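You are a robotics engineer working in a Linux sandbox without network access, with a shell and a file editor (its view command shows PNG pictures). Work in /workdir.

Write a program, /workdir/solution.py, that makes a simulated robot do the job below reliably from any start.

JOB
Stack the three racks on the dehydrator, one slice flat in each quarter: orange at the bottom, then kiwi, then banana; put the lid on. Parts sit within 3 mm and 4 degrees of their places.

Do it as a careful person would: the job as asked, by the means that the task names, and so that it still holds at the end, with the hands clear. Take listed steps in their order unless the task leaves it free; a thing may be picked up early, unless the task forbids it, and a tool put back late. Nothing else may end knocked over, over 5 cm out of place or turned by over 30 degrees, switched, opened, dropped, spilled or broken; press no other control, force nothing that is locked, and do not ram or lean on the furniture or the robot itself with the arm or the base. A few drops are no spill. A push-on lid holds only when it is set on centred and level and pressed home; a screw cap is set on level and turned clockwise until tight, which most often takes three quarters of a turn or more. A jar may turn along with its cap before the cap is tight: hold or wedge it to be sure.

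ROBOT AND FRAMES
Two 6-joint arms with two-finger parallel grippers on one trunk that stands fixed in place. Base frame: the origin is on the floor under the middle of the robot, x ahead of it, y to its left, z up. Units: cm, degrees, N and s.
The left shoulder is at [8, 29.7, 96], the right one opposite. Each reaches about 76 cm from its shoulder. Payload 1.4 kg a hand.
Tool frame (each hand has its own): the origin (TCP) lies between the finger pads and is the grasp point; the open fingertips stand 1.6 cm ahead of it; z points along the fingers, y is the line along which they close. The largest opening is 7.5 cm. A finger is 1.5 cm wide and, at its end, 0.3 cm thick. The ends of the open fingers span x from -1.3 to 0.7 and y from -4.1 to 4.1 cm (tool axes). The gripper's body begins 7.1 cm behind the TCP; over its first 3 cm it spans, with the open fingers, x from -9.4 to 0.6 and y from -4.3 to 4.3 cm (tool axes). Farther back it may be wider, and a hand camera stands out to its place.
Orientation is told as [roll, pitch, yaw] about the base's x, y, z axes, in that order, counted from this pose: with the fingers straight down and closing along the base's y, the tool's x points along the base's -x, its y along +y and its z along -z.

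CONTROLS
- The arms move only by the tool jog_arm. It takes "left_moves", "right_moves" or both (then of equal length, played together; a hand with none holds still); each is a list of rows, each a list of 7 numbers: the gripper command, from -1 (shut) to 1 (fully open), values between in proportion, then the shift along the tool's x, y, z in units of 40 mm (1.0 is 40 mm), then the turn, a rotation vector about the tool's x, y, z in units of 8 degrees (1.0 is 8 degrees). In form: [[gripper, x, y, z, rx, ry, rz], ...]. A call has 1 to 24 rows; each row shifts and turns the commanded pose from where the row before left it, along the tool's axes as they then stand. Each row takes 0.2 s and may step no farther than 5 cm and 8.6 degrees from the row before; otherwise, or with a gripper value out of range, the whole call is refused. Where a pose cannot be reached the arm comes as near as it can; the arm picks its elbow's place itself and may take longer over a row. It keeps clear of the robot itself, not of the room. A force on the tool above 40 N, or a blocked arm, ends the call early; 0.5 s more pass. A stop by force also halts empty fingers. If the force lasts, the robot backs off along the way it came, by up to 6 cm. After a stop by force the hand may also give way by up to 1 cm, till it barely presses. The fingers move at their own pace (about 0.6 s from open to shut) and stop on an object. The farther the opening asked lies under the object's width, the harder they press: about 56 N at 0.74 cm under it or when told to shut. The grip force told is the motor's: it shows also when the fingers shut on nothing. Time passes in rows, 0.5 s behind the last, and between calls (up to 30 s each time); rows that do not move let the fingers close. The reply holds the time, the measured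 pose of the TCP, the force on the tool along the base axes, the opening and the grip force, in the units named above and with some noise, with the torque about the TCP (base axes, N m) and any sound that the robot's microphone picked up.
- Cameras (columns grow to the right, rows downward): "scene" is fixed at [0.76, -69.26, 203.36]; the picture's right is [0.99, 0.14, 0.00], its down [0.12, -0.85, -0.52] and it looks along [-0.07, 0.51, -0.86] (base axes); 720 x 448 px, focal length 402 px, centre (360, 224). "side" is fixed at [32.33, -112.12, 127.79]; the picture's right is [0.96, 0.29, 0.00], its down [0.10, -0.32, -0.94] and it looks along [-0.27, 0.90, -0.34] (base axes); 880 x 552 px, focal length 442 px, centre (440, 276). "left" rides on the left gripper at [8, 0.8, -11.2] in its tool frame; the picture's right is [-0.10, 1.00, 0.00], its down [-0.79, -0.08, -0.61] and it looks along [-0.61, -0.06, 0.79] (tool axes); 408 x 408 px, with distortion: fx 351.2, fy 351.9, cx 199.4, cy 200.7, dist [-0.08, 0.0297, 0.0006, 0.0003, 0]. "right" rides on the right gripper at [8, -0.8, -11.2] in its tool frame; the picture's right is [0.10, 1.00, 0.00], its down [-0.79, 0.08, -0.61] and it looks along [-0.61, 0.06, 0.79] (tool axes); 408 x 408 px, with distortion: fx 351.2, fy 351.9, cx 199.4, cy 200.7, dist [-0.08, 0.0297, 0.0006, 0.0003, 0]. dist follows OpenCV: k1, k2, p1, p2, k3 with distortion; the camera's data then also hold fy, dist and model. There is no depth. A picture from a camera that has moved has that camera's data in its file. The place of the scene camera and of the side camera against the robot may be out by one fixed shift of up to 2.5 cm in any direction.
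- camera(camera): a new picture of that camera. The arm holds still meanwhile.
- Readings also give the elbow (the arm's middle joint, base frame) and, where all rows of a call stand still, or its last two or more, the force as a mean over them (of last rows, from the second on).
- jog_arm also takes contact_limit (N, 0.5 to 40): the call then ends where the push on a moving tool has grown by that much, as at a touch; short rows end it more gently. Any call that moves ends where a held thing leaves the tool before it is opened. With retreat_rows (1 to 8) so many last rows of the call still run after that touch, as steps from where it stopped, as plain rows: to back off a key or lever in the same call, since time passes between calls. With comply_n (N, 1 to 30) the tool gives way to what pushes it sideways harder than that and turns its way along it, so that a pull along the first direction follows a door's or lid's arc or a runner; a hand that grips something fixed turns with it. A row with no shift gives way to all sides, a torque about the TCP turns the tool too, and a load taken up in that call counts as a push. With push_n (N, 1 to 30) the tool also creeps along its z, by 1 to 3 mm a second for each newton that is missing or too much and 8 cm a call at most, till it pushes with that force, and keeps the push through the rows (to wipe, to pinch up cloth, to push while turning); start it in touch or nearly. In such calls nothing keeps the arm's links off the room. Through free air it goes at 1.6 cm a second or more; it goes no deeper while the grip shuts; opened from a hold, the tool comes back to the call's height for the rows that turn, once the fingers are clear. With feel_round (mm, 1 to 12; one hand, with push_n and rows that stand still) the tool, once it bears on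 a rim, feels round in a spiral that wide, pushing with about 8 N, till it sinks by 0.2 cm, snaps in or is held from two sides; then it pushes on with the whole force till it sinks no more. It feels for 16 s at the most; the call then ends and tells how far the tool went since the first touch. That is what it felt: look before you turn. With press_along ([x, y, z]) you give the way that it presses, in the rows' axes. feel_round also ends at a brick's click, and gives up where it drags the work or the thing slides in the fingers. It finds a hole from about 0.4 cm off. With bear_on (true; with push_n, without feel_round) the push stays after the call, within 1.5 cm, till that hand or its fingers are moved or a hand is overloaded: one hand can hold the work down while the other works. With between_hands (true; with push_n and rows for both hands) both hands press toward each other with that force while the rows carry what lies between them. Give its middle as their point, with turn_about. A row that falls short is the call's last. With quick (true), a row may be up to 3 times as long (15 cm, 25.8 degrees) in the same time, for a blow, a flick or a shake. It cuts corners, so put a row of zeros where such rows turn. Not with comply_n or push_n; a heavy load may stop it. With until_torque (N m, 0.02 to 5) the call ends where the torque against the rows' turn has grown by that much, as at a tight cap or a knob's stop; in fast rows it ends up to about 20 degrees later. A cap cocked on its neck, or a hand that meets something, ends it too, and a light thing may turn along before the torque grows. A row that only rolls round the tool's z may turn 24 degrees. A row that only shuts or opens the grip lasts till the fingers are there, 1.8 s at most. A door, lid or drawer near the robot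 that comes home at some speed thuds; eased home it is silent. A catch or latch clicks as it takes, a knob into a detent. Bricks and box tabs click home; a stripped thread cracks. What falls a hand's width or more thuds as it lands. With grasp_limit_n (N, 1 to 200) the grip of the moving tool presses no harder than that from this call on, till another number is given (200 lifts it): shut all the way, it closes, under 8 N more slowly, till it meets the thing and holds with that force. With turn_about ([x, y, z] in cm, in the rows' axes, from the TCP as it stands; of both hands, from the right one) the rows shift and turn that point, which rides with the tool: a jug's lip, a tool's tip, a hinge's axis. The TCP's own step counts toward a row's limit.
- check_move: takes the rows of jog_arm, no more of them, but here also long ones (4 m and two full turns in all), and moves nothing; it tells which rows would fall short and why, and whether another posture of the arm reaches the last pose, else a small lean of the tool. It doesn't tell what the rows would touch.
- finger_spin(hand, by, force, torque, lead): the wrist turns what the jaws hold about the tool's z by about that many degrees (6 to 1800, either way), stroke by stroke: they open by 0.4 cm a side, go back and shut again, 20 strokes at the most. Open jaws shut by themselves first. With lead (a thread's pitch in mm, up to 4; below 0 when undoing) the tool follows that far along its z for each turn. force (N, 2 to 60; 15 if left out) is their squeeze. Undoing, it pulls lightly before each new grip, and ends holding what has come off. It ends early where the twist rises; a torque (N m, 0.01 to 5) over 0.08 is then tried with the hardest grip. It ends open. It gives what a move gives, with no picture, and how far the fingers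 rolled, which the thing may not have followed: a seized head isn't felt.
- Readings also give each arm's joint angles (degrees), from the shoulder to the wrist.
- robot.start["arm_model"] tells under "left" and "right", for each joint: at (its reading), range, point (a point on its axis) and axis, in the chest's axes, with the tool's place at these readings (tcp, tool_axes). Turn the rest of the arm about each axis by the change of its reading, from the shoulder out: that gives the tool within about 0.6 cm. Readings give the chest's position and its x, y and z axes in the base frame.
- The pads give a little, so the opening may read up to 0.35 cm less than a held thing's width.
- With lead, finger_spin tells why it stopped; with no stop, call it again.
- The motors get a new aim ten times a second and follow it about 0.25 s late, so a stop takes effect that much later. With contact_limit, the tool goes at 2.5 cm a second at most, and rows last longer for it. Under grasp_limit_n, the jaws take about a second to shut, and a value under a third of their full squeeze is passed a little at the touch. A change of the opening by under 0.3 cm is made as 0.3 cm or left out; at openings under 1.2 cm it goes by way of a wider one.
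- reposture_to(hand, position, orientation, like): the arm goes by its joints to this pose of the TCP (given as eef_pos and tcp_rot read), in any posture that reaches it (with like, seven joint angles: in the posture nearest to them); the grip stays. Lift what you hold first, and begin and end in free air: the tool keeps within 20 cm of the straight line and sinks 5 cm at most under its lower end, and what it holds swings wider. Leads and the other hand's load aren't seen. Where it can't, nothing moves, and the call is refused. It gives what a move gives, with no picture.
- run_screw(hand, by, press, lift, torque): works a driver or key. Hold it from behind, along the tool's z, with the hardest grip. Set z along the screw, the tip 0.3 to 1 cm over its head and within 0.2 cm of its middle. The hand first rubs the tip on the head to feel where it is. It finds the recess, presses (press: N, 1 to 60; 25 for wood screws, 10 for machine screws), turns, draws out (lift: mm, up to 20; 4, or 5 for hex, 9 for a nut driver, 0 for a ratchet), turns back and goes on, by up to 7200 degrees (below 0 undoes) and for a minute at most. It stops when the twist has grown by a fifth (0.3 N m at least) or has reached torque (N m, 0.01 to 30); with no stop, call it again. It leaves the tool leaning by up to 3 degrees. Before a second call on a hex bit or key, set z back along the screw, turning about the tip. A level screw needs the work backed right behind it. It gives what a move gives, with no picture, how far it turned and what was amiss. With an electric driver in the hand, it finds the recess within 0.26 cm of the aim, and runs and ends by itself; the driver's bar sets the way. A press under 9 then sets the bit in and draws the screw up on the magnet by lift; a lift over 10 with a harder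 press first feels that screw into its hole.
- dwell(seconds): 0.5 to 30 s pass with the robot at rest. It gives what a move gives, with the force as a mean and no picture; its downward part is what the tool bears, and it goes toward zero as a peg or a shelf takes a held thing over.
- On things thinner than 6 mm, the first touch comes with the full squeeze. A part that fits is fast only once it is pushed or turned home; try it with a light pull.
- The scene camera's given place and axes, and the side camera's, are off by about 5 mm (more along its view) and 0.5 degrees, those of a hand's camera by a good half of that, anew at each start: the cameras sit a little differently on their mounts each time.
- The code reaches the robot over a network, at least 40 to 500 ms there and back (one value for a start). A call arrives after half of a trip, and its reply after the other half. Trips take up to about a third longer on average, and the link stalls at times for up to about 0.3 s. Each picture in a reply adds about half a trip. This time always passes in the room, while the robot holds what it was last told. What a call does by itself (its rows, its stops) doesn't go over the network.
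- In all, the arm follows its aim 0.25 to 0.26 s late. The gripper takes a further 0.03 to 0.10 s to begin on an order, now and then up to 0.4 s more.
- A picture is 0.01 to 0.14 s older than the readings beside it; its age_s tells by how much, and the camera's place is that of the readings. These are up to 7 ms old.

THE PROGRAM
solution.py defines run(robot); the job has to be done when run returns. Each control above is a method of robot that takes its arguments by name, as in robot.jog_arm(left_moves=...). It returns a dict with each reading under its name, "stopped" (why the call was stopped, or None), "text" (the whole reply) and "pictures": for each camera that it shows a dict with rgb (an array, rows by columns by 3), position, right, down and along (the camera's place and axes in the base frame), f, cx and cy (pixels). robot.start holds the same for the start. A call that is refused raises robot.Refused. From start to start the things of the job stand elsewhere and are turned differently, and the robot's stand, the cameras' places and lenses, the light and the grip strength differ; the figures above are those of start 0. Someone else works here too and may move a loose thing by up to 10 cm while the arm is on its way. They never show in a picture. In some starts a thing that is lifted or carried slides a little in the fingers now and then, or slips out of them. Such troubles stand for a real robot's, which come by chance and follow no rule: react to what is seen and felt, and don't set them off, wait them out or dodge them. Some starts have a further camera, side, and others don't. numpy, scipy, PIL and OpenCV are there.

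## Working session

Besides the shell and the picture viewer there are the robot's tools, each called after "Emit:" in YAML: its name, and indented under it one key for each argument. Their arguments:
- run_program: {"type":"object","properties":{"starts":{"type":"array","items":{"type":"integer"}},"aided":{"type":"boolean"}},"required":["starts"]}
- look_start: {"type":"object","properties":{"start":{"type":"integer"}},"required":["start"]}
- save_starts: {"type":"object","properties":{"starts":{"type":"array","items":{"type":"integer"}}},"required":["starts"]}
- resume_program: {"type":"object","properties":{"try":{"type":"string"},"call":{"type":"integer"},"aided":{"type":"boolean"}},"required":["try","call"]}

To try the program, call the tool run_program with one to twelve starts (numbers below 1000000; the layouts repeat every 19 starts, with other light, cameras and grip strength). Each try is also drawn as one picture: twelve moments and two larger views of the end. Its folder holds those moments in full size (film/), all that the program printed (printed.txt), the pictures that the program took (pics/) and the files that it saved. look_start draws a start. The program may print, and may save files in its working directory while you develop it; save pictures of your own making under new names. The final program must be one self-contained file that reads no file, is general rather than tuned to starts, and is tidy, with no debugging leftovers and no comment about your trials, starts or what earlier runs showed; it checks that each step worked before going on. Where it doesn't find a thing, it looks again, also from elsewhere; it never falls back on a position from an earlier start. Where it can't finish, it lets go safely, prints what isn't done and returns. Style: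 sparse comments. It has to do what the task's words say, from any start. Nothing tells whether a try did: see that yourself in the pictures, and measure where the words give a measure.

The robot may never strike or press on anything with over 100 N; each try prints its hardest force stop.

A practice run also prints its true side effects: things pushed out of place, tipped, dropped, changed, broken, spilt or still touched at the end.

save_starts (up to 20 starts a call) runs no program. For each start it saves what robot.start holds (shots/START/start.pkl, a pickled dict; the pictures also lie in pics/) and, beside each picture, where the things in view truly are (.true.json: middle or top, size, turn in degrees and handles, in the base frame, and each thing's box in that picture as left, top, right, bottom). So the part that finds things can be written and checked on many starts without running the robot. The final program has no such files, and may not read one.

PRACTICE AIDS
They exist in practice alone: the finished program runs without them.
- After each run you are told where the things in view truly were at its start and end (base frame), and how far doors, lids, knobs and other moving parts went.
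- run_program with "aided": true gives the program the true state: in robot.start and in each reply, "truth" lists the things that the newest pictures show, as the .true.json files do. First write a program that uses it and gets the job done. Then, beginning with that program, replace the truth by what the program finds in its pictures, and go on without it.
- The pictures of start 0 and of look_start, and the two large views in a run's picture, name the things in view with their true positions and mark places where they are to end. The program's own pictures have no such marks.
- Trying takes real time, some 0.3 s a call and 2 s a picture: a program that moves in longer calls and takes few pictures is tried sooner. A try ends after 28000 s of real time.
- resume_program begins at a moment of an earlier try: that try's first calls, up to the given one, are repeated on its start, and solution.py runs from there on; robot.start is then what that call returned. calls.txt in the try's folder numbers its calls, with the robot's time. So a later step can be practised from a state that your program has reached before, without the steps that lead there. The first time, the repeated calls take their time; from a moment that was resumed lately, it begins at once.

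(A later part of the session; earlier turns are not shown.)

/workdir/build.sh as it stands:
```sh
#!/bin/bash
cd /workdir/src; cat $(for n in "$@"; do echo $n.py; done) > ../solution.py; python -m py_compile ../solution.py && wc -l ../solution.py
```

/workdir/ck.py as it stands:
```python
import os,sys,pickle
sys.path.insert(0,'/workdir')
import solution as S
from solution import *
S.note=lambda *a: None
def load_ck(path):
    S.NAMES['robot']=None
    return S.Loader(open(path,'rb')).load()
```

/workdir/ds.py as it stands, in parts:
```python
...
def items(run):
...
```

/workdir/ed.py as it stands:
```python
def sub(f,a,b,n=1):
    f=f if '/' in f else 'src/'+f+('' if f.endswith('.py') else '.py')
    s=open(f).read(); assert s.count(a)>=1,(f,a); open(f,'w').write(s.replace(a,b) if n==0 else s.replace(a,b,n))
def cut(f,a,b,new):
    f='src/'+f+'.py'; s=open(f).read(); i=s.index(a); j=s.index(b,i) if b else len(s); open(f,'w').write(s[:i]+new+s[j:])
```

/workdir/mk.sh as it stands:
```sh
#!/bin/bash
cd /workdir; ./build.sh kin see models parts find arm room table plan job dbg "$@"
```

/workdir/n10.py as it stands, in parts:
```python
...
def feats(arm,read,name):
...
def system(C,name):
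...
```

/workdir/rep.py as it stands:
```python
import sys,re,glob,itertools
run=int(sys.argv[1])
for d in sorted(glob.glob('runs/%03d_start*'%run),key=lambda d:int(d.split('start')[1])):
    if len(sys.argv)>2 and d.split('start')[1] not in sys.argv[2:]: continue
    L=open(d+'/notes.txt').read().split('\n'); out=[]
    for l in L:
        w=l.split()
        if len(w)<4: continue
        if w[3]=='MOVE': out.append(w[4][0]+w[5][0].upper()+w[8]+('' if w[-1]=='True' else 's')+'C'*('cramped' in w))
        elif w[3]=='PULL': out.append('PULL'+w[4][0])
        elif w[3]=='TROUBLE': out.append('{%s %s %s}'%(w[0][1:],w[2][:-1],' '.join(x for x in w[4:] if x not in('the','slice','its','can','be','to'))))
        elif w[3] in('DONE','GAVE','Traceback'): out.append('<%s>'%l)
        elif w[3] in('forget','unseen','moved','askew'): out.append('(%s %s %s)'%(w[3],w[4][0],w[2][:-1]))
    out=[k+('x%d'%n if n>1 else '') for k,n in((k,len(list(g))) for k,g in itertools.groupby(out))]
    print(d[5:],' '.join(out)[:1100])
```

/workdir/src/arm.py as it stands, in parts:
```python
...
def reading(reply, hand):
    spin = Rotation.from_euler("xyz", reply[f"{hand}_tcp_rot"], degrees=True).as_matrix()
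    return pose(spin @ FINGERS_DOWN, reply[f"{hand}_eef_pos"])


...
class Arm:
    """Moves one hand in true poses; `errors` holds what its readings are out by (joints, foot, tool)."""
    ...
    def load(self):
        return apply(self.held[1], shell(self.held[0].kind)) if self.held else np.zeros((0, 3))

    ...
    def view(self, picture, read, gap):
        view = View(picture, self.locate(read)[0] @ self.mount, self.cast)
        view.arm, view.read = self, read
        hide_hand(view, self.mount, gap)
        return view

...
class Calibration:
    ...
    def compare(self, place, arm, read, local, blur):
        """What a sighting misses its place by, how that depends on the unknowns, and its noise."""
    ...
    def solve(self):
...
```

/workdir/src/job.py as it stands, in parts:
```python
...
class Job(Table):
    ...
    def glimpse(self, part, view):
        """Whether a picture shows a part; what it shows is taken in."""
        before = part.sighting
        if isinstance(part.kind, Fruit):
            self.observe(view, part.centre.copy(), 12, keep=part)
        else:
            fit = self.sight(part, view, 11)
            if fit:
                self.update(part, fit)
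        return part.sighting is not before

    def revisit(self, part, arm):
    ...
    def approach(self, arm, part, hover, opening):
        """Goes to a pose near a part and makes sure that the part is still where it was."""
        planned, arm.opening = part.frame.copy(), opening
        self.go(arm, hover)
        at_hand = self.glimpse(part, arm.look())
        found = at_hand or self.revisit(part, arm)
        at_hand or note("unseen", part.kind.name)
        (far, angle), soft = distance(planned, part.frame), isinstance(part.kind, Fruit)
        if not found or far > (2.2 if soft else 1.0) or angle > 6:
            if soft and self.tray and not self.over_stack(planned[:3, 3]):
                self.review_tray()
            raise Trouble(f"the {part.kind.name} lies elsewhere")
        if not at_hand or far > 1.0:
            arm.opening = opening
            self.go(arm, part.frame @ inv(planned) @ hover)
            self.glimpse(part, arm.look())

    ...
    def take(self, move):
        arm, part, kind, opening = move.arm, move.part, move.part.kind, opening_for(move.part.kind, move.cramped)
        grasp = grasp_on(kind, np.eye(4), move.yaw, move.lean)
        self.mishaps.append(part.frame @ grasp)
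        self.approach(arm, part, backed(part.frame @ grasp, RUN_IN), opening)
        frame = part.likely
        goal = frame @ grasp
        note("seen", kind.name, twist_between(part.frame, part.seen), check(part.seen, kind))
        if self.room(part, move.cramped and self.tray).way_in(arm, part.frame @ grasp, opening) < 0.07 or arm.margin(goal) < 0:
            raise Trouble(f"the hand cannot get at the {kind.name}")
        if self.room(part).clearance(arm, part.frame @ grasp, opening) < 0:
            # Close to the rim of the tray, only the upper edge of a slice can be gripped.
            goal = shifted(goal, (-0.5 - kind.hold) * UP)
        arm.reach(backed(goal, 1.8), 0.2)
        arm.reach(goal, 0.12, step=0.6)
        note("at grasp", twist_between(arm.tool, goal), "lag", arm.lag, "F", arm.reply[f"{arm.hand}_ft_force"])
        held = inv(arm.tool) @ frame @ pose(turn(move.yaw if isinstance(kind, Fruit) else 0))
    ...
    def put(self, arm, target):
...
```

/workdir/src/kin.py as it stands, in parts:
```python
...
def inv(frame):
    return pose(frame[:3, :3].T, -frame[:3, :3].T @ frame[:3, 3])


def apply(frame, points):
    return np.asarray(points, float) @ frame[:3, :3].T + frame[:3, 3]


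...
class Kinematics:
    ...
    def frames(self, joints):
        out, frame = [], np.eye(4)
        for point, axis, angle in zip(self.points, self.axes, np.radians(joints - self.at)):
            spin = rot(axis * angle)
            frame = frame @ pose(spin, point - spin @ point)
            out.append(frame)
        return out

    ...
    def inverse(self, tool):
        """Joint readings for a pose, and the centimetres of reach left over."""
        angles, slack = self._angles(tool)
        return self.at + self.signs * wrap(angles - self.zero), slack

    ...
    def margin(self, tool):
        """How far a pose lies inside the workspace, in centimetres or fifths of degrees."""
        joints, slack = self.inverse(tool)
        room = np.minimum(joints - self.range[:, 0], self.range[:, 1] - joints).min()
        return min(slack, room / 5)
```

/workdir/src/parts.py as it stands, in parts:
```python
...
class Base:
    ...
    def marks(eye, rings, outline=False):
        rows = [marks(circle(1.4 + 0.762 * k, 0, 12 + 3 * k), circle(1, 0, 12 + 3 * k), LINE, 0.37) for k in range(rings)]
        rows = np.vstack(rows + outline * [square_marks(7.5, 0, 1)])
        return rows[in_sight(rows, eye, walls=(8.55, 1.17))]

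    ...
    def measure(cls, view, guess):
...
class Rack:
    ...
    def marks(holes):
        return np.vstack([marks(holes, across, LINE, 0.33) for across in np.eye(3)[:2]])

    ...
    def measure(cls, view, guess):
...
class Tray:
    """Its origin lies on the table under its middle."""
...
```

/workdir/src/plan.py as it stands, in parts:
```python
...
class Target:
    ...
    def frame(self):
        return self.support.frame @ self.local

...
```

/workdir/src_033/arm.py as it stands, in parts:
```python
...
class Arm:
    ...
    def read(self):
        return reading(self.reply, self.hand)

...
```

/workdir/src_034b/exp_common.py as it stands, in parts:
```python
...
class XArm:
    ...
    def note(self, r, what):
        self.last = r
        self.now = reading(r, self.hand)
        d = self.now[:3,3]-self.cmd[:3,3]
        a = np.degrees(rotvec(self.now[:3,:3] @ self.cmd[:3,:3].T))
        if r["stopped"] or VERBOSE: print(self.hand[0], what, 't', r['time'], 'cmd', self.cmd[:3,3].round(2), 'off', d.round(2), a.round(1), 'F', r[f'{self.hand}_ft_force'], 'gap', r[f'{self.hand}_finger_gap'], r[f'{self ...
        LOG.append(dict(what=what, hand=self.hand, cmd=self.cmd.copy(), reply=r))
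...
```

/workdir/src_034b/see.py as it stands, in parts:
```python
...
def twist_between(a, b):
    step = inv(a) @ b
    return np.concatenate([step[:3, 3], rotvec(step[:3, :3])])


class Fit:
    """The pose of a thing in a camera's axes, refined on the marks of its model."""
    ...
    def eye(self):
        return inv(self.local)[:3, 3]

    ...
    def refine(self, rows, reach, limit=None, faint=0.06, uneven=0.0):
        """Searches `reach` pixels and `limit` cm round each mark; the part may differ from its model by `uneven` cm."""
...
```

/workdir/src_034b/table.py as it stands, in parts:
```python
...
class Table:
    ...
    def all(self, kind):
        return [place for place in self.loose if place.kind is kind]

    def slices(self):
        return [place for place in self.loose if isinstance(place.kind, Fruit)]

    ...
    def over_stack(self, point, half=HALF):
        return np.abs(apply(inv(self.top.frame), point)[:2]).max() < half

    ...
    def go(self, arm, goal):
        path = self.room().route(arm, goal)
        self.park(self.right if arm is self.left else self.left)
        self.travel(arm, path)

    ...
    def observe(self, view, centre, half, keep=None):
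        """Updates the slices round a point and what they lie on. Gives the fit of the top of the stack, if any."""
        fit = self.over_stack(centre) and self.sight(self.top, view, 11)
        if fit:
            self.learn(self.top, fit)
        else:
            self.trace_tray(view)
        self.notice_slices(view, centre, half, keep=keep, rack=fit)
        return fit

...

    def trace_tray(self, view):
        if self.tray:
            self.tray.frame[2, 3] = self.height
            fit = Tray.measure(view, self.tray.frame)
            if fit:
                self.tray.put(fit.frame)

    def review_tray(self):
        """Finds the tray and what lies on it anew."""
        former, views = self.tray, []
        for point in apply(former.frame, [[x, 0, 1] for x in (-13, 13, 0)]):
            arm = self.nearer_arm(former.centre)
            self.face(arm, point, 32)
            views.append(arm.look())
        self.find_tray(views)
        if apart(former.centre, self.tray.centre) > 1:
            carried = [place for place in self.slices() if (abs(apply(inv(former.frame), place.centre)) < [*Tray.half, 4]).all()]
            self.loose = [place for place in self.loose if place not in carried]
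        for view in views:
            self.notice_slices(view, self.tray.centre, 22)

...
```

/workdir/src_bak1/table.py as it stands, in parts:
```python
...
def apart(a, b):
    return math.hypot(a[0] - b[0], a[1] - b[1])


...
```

```bash
cd /workdir && cat > n12.py <<'E'
exec(open('n10.py').read().split("names=[")[0])
S0=Arm.SPREAD.copy()
for d in ('runs/037_start107','runs/037_start88'):
    cks=sorted(int(p.split('ck')[-1][:-4]) for p in glob.glob(d+'/ck*.pkl'))
    for mult in (1,4):
        job=load_ck(d+'/ck%d.pkl'%cks[-1]); C=job.calibration; a=job.right
        Arm.SPREAD=S0*mult
        for _ in range(4): C.solve()
        chi=[m@np.linalg.solve(n,m) for m,sl,n in (C.compare(*s) for s in C.sightings if s[1] is a)]
        print(d,mult,round(sum(chi)),len(chi)*6,a.errors/S0)
    Arm.SPREAD=S0
    job=load_ck(d+'/ck%d.pkl'%cks[-1]); C=job.calibration; a=job.right
    L=pickle.load(open(d+'/log.pkl','rb'))
    Q=np.array([a.kin.inverse(reading(r,'right'))[0] for n,k,r in L if 'right_moves' in k]); Hs={}
    for w in (.1,.5,1):
        H=np.zeros_like(Q); cur=Q[0].copy()
        for i,q in enumerate(Q): cur=np.clip(cur,q-w,q+w); H[i]=(cur-q)/w
        Hs[w]=H
    A,b,n=system(C,'sag')
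    def ev(A):
        N=A.T@A+np.eye(A.shape[1]); x=-np.linalg.solve(N,A.T@b); r=A@x+b; return r@r+x@x+np.linalg.slogdet(N)[1],x,r
    cand={}
    for s in C.sightings:
        m,sl,nn=C.compare(*s); W=np.linalg.cholesky(np.linalg.inv(nn)).T*(s[1] is a); q=a.kin.inverse(s[2])[0]; i=np.abs(Q-q).sum(1).argmin()
        F=a.kin.frames(q); P=feats(a,s[2],'')[1]; R=s[0].frame[:3,:3].T
        c={'scale':np.r_[s[3][:3,:3].T@s[3][:3,3]*.02,0,0,0]}
        for j in range(6):
            for w in Hs: c['hys%d_%s'%(j,w)]=sl[:,18+j]*Hs[w][i][j]*np.radians(.3)
            for k in (1,2,3,4,6,9):
                c['har%d_%d'%(j,k)]=np.column_stack([sl[:,18+j]*f(k*np.radians(q[j]))*np.radians(2) for f in (np.sin,np.cos)])
            c['lnk%d'%j]=np.column_stack([np.r_[R@ax,0,0,0] for ax in F[j][:3,:3].T])
            c['rot%d'%j]=np.column_stack([np.r_[R@np.cross(ax,s[0].centre-P[j]),R@ax]*.05 for ax in F[j][:3,:3].T])
        for k,v in c.items(): cand.setdefault(k,[]).append(W@v.reshape(6,-1))
    cand={k:np.vstack(v) for k,v in cand.items()}
    for it in range(4):
        e0=ev(A)[0]; res=sorted((ev(np.hstack([A,v]))[0]-e0,k) for k,v in cand.items()); A=np.hstack([A,cand[res[0][1]]]); e,x,r=ev(A)
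        print('  ',*['%s:%.0f'%(k,e) for e,k in res[:6]],'chi %.0f/%d'%(r@r,len(r)),x[-cand[res[0][1]].shape[1]:],x[18:24])
E
python3 n12.py
```

```text
runs/037_start107 1 255 138 [-0.4 -0.9  4.1 -2.7 -0.2  0.8  0.3 -0.2  1.9 -0.2 -0.2 -0.2  1.5 -0.8  1.  -0.   0.3  0.6]
runs/037_start107 4 239 138 [-3.1 -1.3  5.  -3.  -0.2  0.8  4.3 -4.1  6.2 -0.2 -0.2 -1.5  1.6 -0.7  1.  -0.   0.3  0.6]
   lnk1:-90 scale:-44 har0_4:-31 lnk2:-30 har0_1:-29 har0_6:-29 chi 216/522 [-1.4  1.8  1.8] [-0.1  0.8  2.6 -2.8 -0.3  0.9]
   lnk2:-29 har2_1:-12 har0_6:-6 har2_2:-6 har2_3:-3 har0_9:-3 chi 194/522 [-0.4  0.7 -2.1] [-0.3 -0.4  0.6 -1.2 -0.3  0.8]
   har0_6:-7 har0_1:-4 scale:-4 har0_4:-4 har0_2:-3 har0_3:-2 chi 174/522 [-0.1 -0.1] [-0.5 -0.5  0.6 -1.2 -0.3  0.8]
   lnk2:-1 lnk1:-1 scale:-0 hys3_1:1 har1_1:1 har2_1:1 chi 173/522 [-0.1  0.4 -1.3] [-0.5 -0.7  0.3 -0.9 -0.3  0.8]
runs/037_start88 1 615 210 [-0.2 -1.1  5.1 -3.1 -0.3  0.9  0.8  0.1  2.  -0.4 -0.4 -0.1  0.6 -0.4  0.5  0.1  0.3  0.6]
runs/037_start88 4 619 210 [-0.8 -1.3  5.5 -3.3 -0.3  0.9 13.1  3.2 12.5 -0.4 -0.4 -0.4  0.8 -0.4  0.6  0.1  0.3  0.6]
   har1_6:-110 har1_4:-107 har1_3:-102 har1_2:-98 har1_1:-92 har1_9:-89 chi 527/558 [0.3 0.3] [-0.1 -1.6  5.2 -2.9 -0.4  0.9]
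   lnk1:-60 lnk2:-57 lnk3:-55 scale:-53 har2_1:-49 har2_2:-37 chi 468/558 [-0.8  1.7  0.8] [-0.1  0.9  2.3 -2.8 -0.4  0.8]
   har2_1:-50 har2_2:-44 har2_3:-39 lnk2:-29 lnk3:-27 har2_4:-26 chi 413/558 [1. 1.] [ 0.1  0.3  1.3 -2.7 -0.4  0.9]
   har1_3:-25 har1_2:-25 har1_4:-25 har1_9:-23 rot1:-22 har1_1:-21 chi 396/558 [1.1 0.7] [ 0.2  0.1  0.8 -2.9 -0.4  0.9]
```

```bash
cd /workdir && cat > n13.py <<'E'
from ck import *
import glob,cv2
np.set_printoptions(precision=1,suppress=True,linewidth=220)
def free_fit(view,fit):
    f=Fit(fit.view,fit.local,2.0,3.0)
    for reach in (9,4,3): f.refine(Tray.marks(f.eye),reach,limit=1.2,uneven=0.08)
    return f
for r in sys.argv[1:]:
    d='runs/'+r; L=pickle.load(open(d+'/log.pkl','rb'))
    cks=sorted(int(p.split('ck')[-1][:-4]) for p in glob.glob(d+'/ck*.pkl'))
    job=load_ck(d+'/ck%d.pkl'%cks[1]); print(r)
    for i,(n,k,rep) in enumerate(L[:cks[1]+1]):
        if n!='camera': continue
        arm=getattr(job,k['camera']); p=dict(rep['pictures'][arm.hand]); p['rgb']=cv2.imread(d+'/'+p['rgb'])[...,::-1]
        v=arm.view(p,reading(L[i-1][2],arm.hand),7.5); g=job.tray.frame.copy(); g[2,3]=job.height
        fit=Tray.measure(v,g)
        if fit:
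            f=free_fit(v,fit); t=twist_between(g,f.frame)
            if f.count>=35: print('  ',i,arm.hand[0],'%.2f'%f.share,f.count,t[:3]*10,np.degrees(t[3:]),'sd',np.sqrt(np.diag(np.linalg.inv(f.info+f.prior)))*[10,10,10,57,57,57])
E
python3 n13.py 037_start107 037_start69 037_start22 037_start86 037_start90 037_start57
```

```text
037_start107
   6 l 0.72 57 [-0.7  0.2 -3.1] [-0.7  0.2 -0.1] sd [1.4 0.3 0.7 0.7 0.2 0.1]
   50 r 1.00 36 [ 6.   0.9 -1.9] [0.1 0.1 0.2] sd [2.8 1.1 2.9 2.  1.4 1. ]
   54 r 1.00 47 [ 5.   4.3 -8.2] [ 0.9  0.5 -0.2] sd [ 0.5  7.1 10.4  2.3  0.6  0.2]
   58 r 1.00 48 [  4.3  -4.9 -10.9] [0.1 0.2 0.1] sd [2.4 4.1 6.  1.4 0.9 0.4]
037_start69
   6 l 0.70 54 [ 2.6  0.9 -0.9] [-0.1  0.5  0.1] sd [1.4 0.3 0.7 0.7 0.3 0.1]
   52 r 1.00 37 [ 4.6  0.5 -2.6] [ 0.   0.4 -0.1] sd [2.5 1.  2.4 1.8 1.3 0.9]
   56 r 1.00 48 [ 5.   5.  -7.5] [ 0.8  0.6 -0.2] sd [ 0.5  7.2 10.4  2.3  0.5  0.2]
   58 r 1.00 74 [ 2.   2.6 -6.3] [ 1.1  0.4 -0.1] sd [0.3 0.3 0.4 0.1 0.4 0.2]
   60 r 1.00 49 [ 2.8 -2.4 -6.6] [0.7 0.1 0.2] sd [3.5 6.2 8.9 1.9 1.3 0.6]
037_start22
   56 r 1.00 83 [ 0.3 -0.2 -2.3] [ 0.7 -0.2  0.1] sd [0.2 0.5 0.9 0.4 0.4 0.1]
   58 r 1.00 63 [ 5.5 -3.  -8.4] [-0.3  0.5 -0.1] sd [1.5 1.2 2.2 0.6 0.4 0.2]
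037_start86
   54 r 1.00 36 [ 3.7  0.3 -4.5] [0.6 0.1 0. ] sd [1.1 4.6 8.9 2.2 0.8 0.4]
   56 r 1.00 85 [ 2.4  0.4 -3.1] [ 0.9 -0.1  0.1] sd [0.2 0.5 0.9 0.3 0.3 0.1]
   58 r 1.00 64 [ 3.9 -1.4 -5.9] [0.4 0.3 0.1] sd [1.5 1.1 2.2 0.6 0.4 0.2]
037_start90
   54 r 1.00 63 [-2.9  4.4  3.5] [1.7 0.  0.1] sd [0.2 0.9 2.2 0.9 0.4 0.1]
   56 r 1.00 82 [1.3 1.9 3.2] [ 1.3  0.1 -0. ] sd [0.2 0.4 0.7 0.3 0.3 0.1]
037_start57
   26 l 1.00 43 [ 0.6 -1.8 -1.1] [-0.5  0.2  0. ] sd [0.7 3.5 3.4 1.1 1.5 1.1]
   44 l 1.00 64 [ 0.2 -1.2 -5.3] [ 0.1  0.1 -0.3] sd [0.6 1.1 2.  0.5 0.2 0.1]
   48 r 1.00 49 [ 0.3  0.4 -1.5] [ 0.1  0.5 -0.3] sd [0.7 1.8 1.2 0.8 0.7 0.6]
   58 r 1.00 65 [ 0.8 -1.1 -4.5] [ 0.7  0.5 -0.1] sd [0.3 0.6 0.8 0.2 0.3 0.2]
```

```bash
cd /workdir && python3 - <<'E'
from ed import *
cut('table','''    def trace_tray(self, view):''','''    def review_tray''','''    def on_tray(self, tray):
        return [place for place in self.slices() if (abs(apply(inv(tray.frame), place.centre)) < [*Tray.half, 4]).all()]

    def trace_tray(self, view, laden=True):
        """Measures the tray near where it is thought to be; the slices on it go along with a large correction."""
        if not self.tray:
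            return
        self.tray.frame[2, 3] = self.height
        fit = Tray.measure(view, self.tray.frame)
        if fit:
            for place in self.on_tray(self.tray) if laden and apart(fit.frame[:3, 3], self.tray.centre) > 0.8 else ():
                place.sighting = None
                place.put(fit.frame @ inv(self.tray.frame) @ place.frame)
            self.tray.put(fit.frame)

''')
sub('table','''            carried = [place for place in self.slices() if (abs(apply(inv(former.frame), place.centre)) < [*Tray.half, 4]).all()]
            self.loose = [place for place in self.loose if place not in carried]
''','''            self.loose = [place for place in self.loose if place not in self.on_tray(former)]
''')
sub('table','''                self.trace_tray(view)
            note("tray"''','''                self.trace_tray(view, laden=False)
            note("tray"''')
sub('job','''        return part.sighting is not before
''','''        return part.sighting is not None and part.sighting is not before
''')
sub('job','arm.margin(goal) < 0:','arm.margin(goal) < 0.05:')
E
./mk.sh; grep -n "sighting" src/job.py src/table.py src/plan.py | cut -c1-170
```

```text
2395 ../solution.py
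src/job.py:20:        before = part.sighting
src/job.py:27:        return part.sighting is not None and part.sighting is not before
src/job.py:142:        part.height, part.sighting, part.in_rack, part.fixes = target.place().height, None, None, 0
src/job.py:178:                self.top.sighting = None
src/job.py:232:            base.sighting, base.frame = None, shifted(base.frame, (arm.tool - start)[:3, 3] * [1, 1, 0])
src/job.py:291:            if not part.sighting and not isinstance(kind, Fruit):
src/job.py:327:        part.sighting, part.frame = None, shifted(part.frame, (arm.tool - start)[:3, 3] * [0.9, 0.9, 0])
src/job.py:347:        lowest = next((place for place in self.stack if place.sighting), self.top)
src/job.py:443:        self.just_checked = not self.top.sighting
src/table.py:108:        place.sighting = fit.view.arm, fit.view.read, fit.local
src/table.py:113:        """Takes in a sighting of a part that may lie on something else."""
src/table.py:117:        place.sighting, place.frame = (fit.view.arm, fit.view.read, fit.local), fit.frame
src/table.py:283:                place.sighting = None
src/table.py:346:                if forget or not place.sighting or np.linalg.norm(fit.eye) < np.linalg.norm(place.sighting[2][:3, 3]):
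src/table.py:347:                    place.sighting, place.height = (view.arm, view.read, fit.local), height
```

```bash
cd /workdir && python3 - <<'E'
from ed import *
sub('job','''        planned, arm.opening = part.frame.copy(), opening
        self.go(arm, hover)''','''        planned, tray, arm.opening = part.frame.copy(), copy.copy(self.tray), opening
        self.go(arm, hover)''')
sub('job','''            if soft and self.tray and not self.over_stack(planned[:3, 3]):
''','''            if soft and tray and apart(tray.centre, self.tray.centre) < 0.8 and not self.over_stack(planned[:3, 3]):
''')
E
./mk.sh; python3 rep.py 037 88 107 22 98 86 | cut -c1-700
```

```text
2395 ../solution.py
037_start22 rL28 oR36 oR44s oL32 oR20s oL36 oR16s oL36x3 rL28 kL24 kL36 kR28 kR12s kL28 kL24 rL40 bL20 bL32 bL36 bR12s {656 p124 hand cannot get at banana} bR28s {668 p126 banana slipped out} bR28s {677 p128 hand cannot get at banana} bR36sC bL28 lR52s {747 p139 right arm was stopped on way} lR52s lL36 <[814 1428 p152] DONE>
037_start86 rL24 oR28 oR32 oR44s oL36 oR12s oL28 oL32 rL28 kL36 kR32 kR40 kL32 kL36 rL40 bL20 bR32 bL40 bL32 lR52s {577 p115 right arm was stopped on way} lR52s lL36 {627 p125 left arm was stopped on way} lL36 (askew l p129) <[670 1210 p133] DONE>
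037_start88 (moved d p1) (moved d p2) rL48 {71 p26 left arm was stopped on way} rL48 PULLb oR28x2 oR32 oR40x2 oL40x2 rL28 kR28 kR36 kR40 (moved r p91) kR24s kL40 PULLr rL32 bR20 bR36 bR40 bR12s bL40x2 bR40 PULLl lR56s (moved l p158) lR36 (moved l p164) {942 p164 right arm was stopped on way} lR36 <[982 1599 p172] DONE>
037_start98 rL28 oR32 oR44s oL36 oR16s oL36 oR44s oL32 oL24 oL28 rL28 kL28 kL36 kR28 kR12s (forget b p93) kL28 kL36 rL40 bL20 bL32 bL36 bR12s {636 p125 hand cannot get at banana} bR44sC (unseen b p127) {660 p128 fingers missed banana} bR40sC {680 p129 fingers missed banana} bR28s bL28 lR52s lL36 <[794 1336 p150] DONE>
037_start107 rL28 (moved r p26) {64 p26 rack lies elsewhere} rL28 PULLb oR28 oR32 oR36 oR36s oL32 oL40 rL28 kR28 kR36x2 kR20s kL40 kL28 kL40x2 PULLr rL28 bR28 bL28 {643 p127 left hand met something} bL32 bR12s bL40 bR40 bL28 PULLl (askew l p155) lR56s lL36 <[884 1606 p168] DONE>
```

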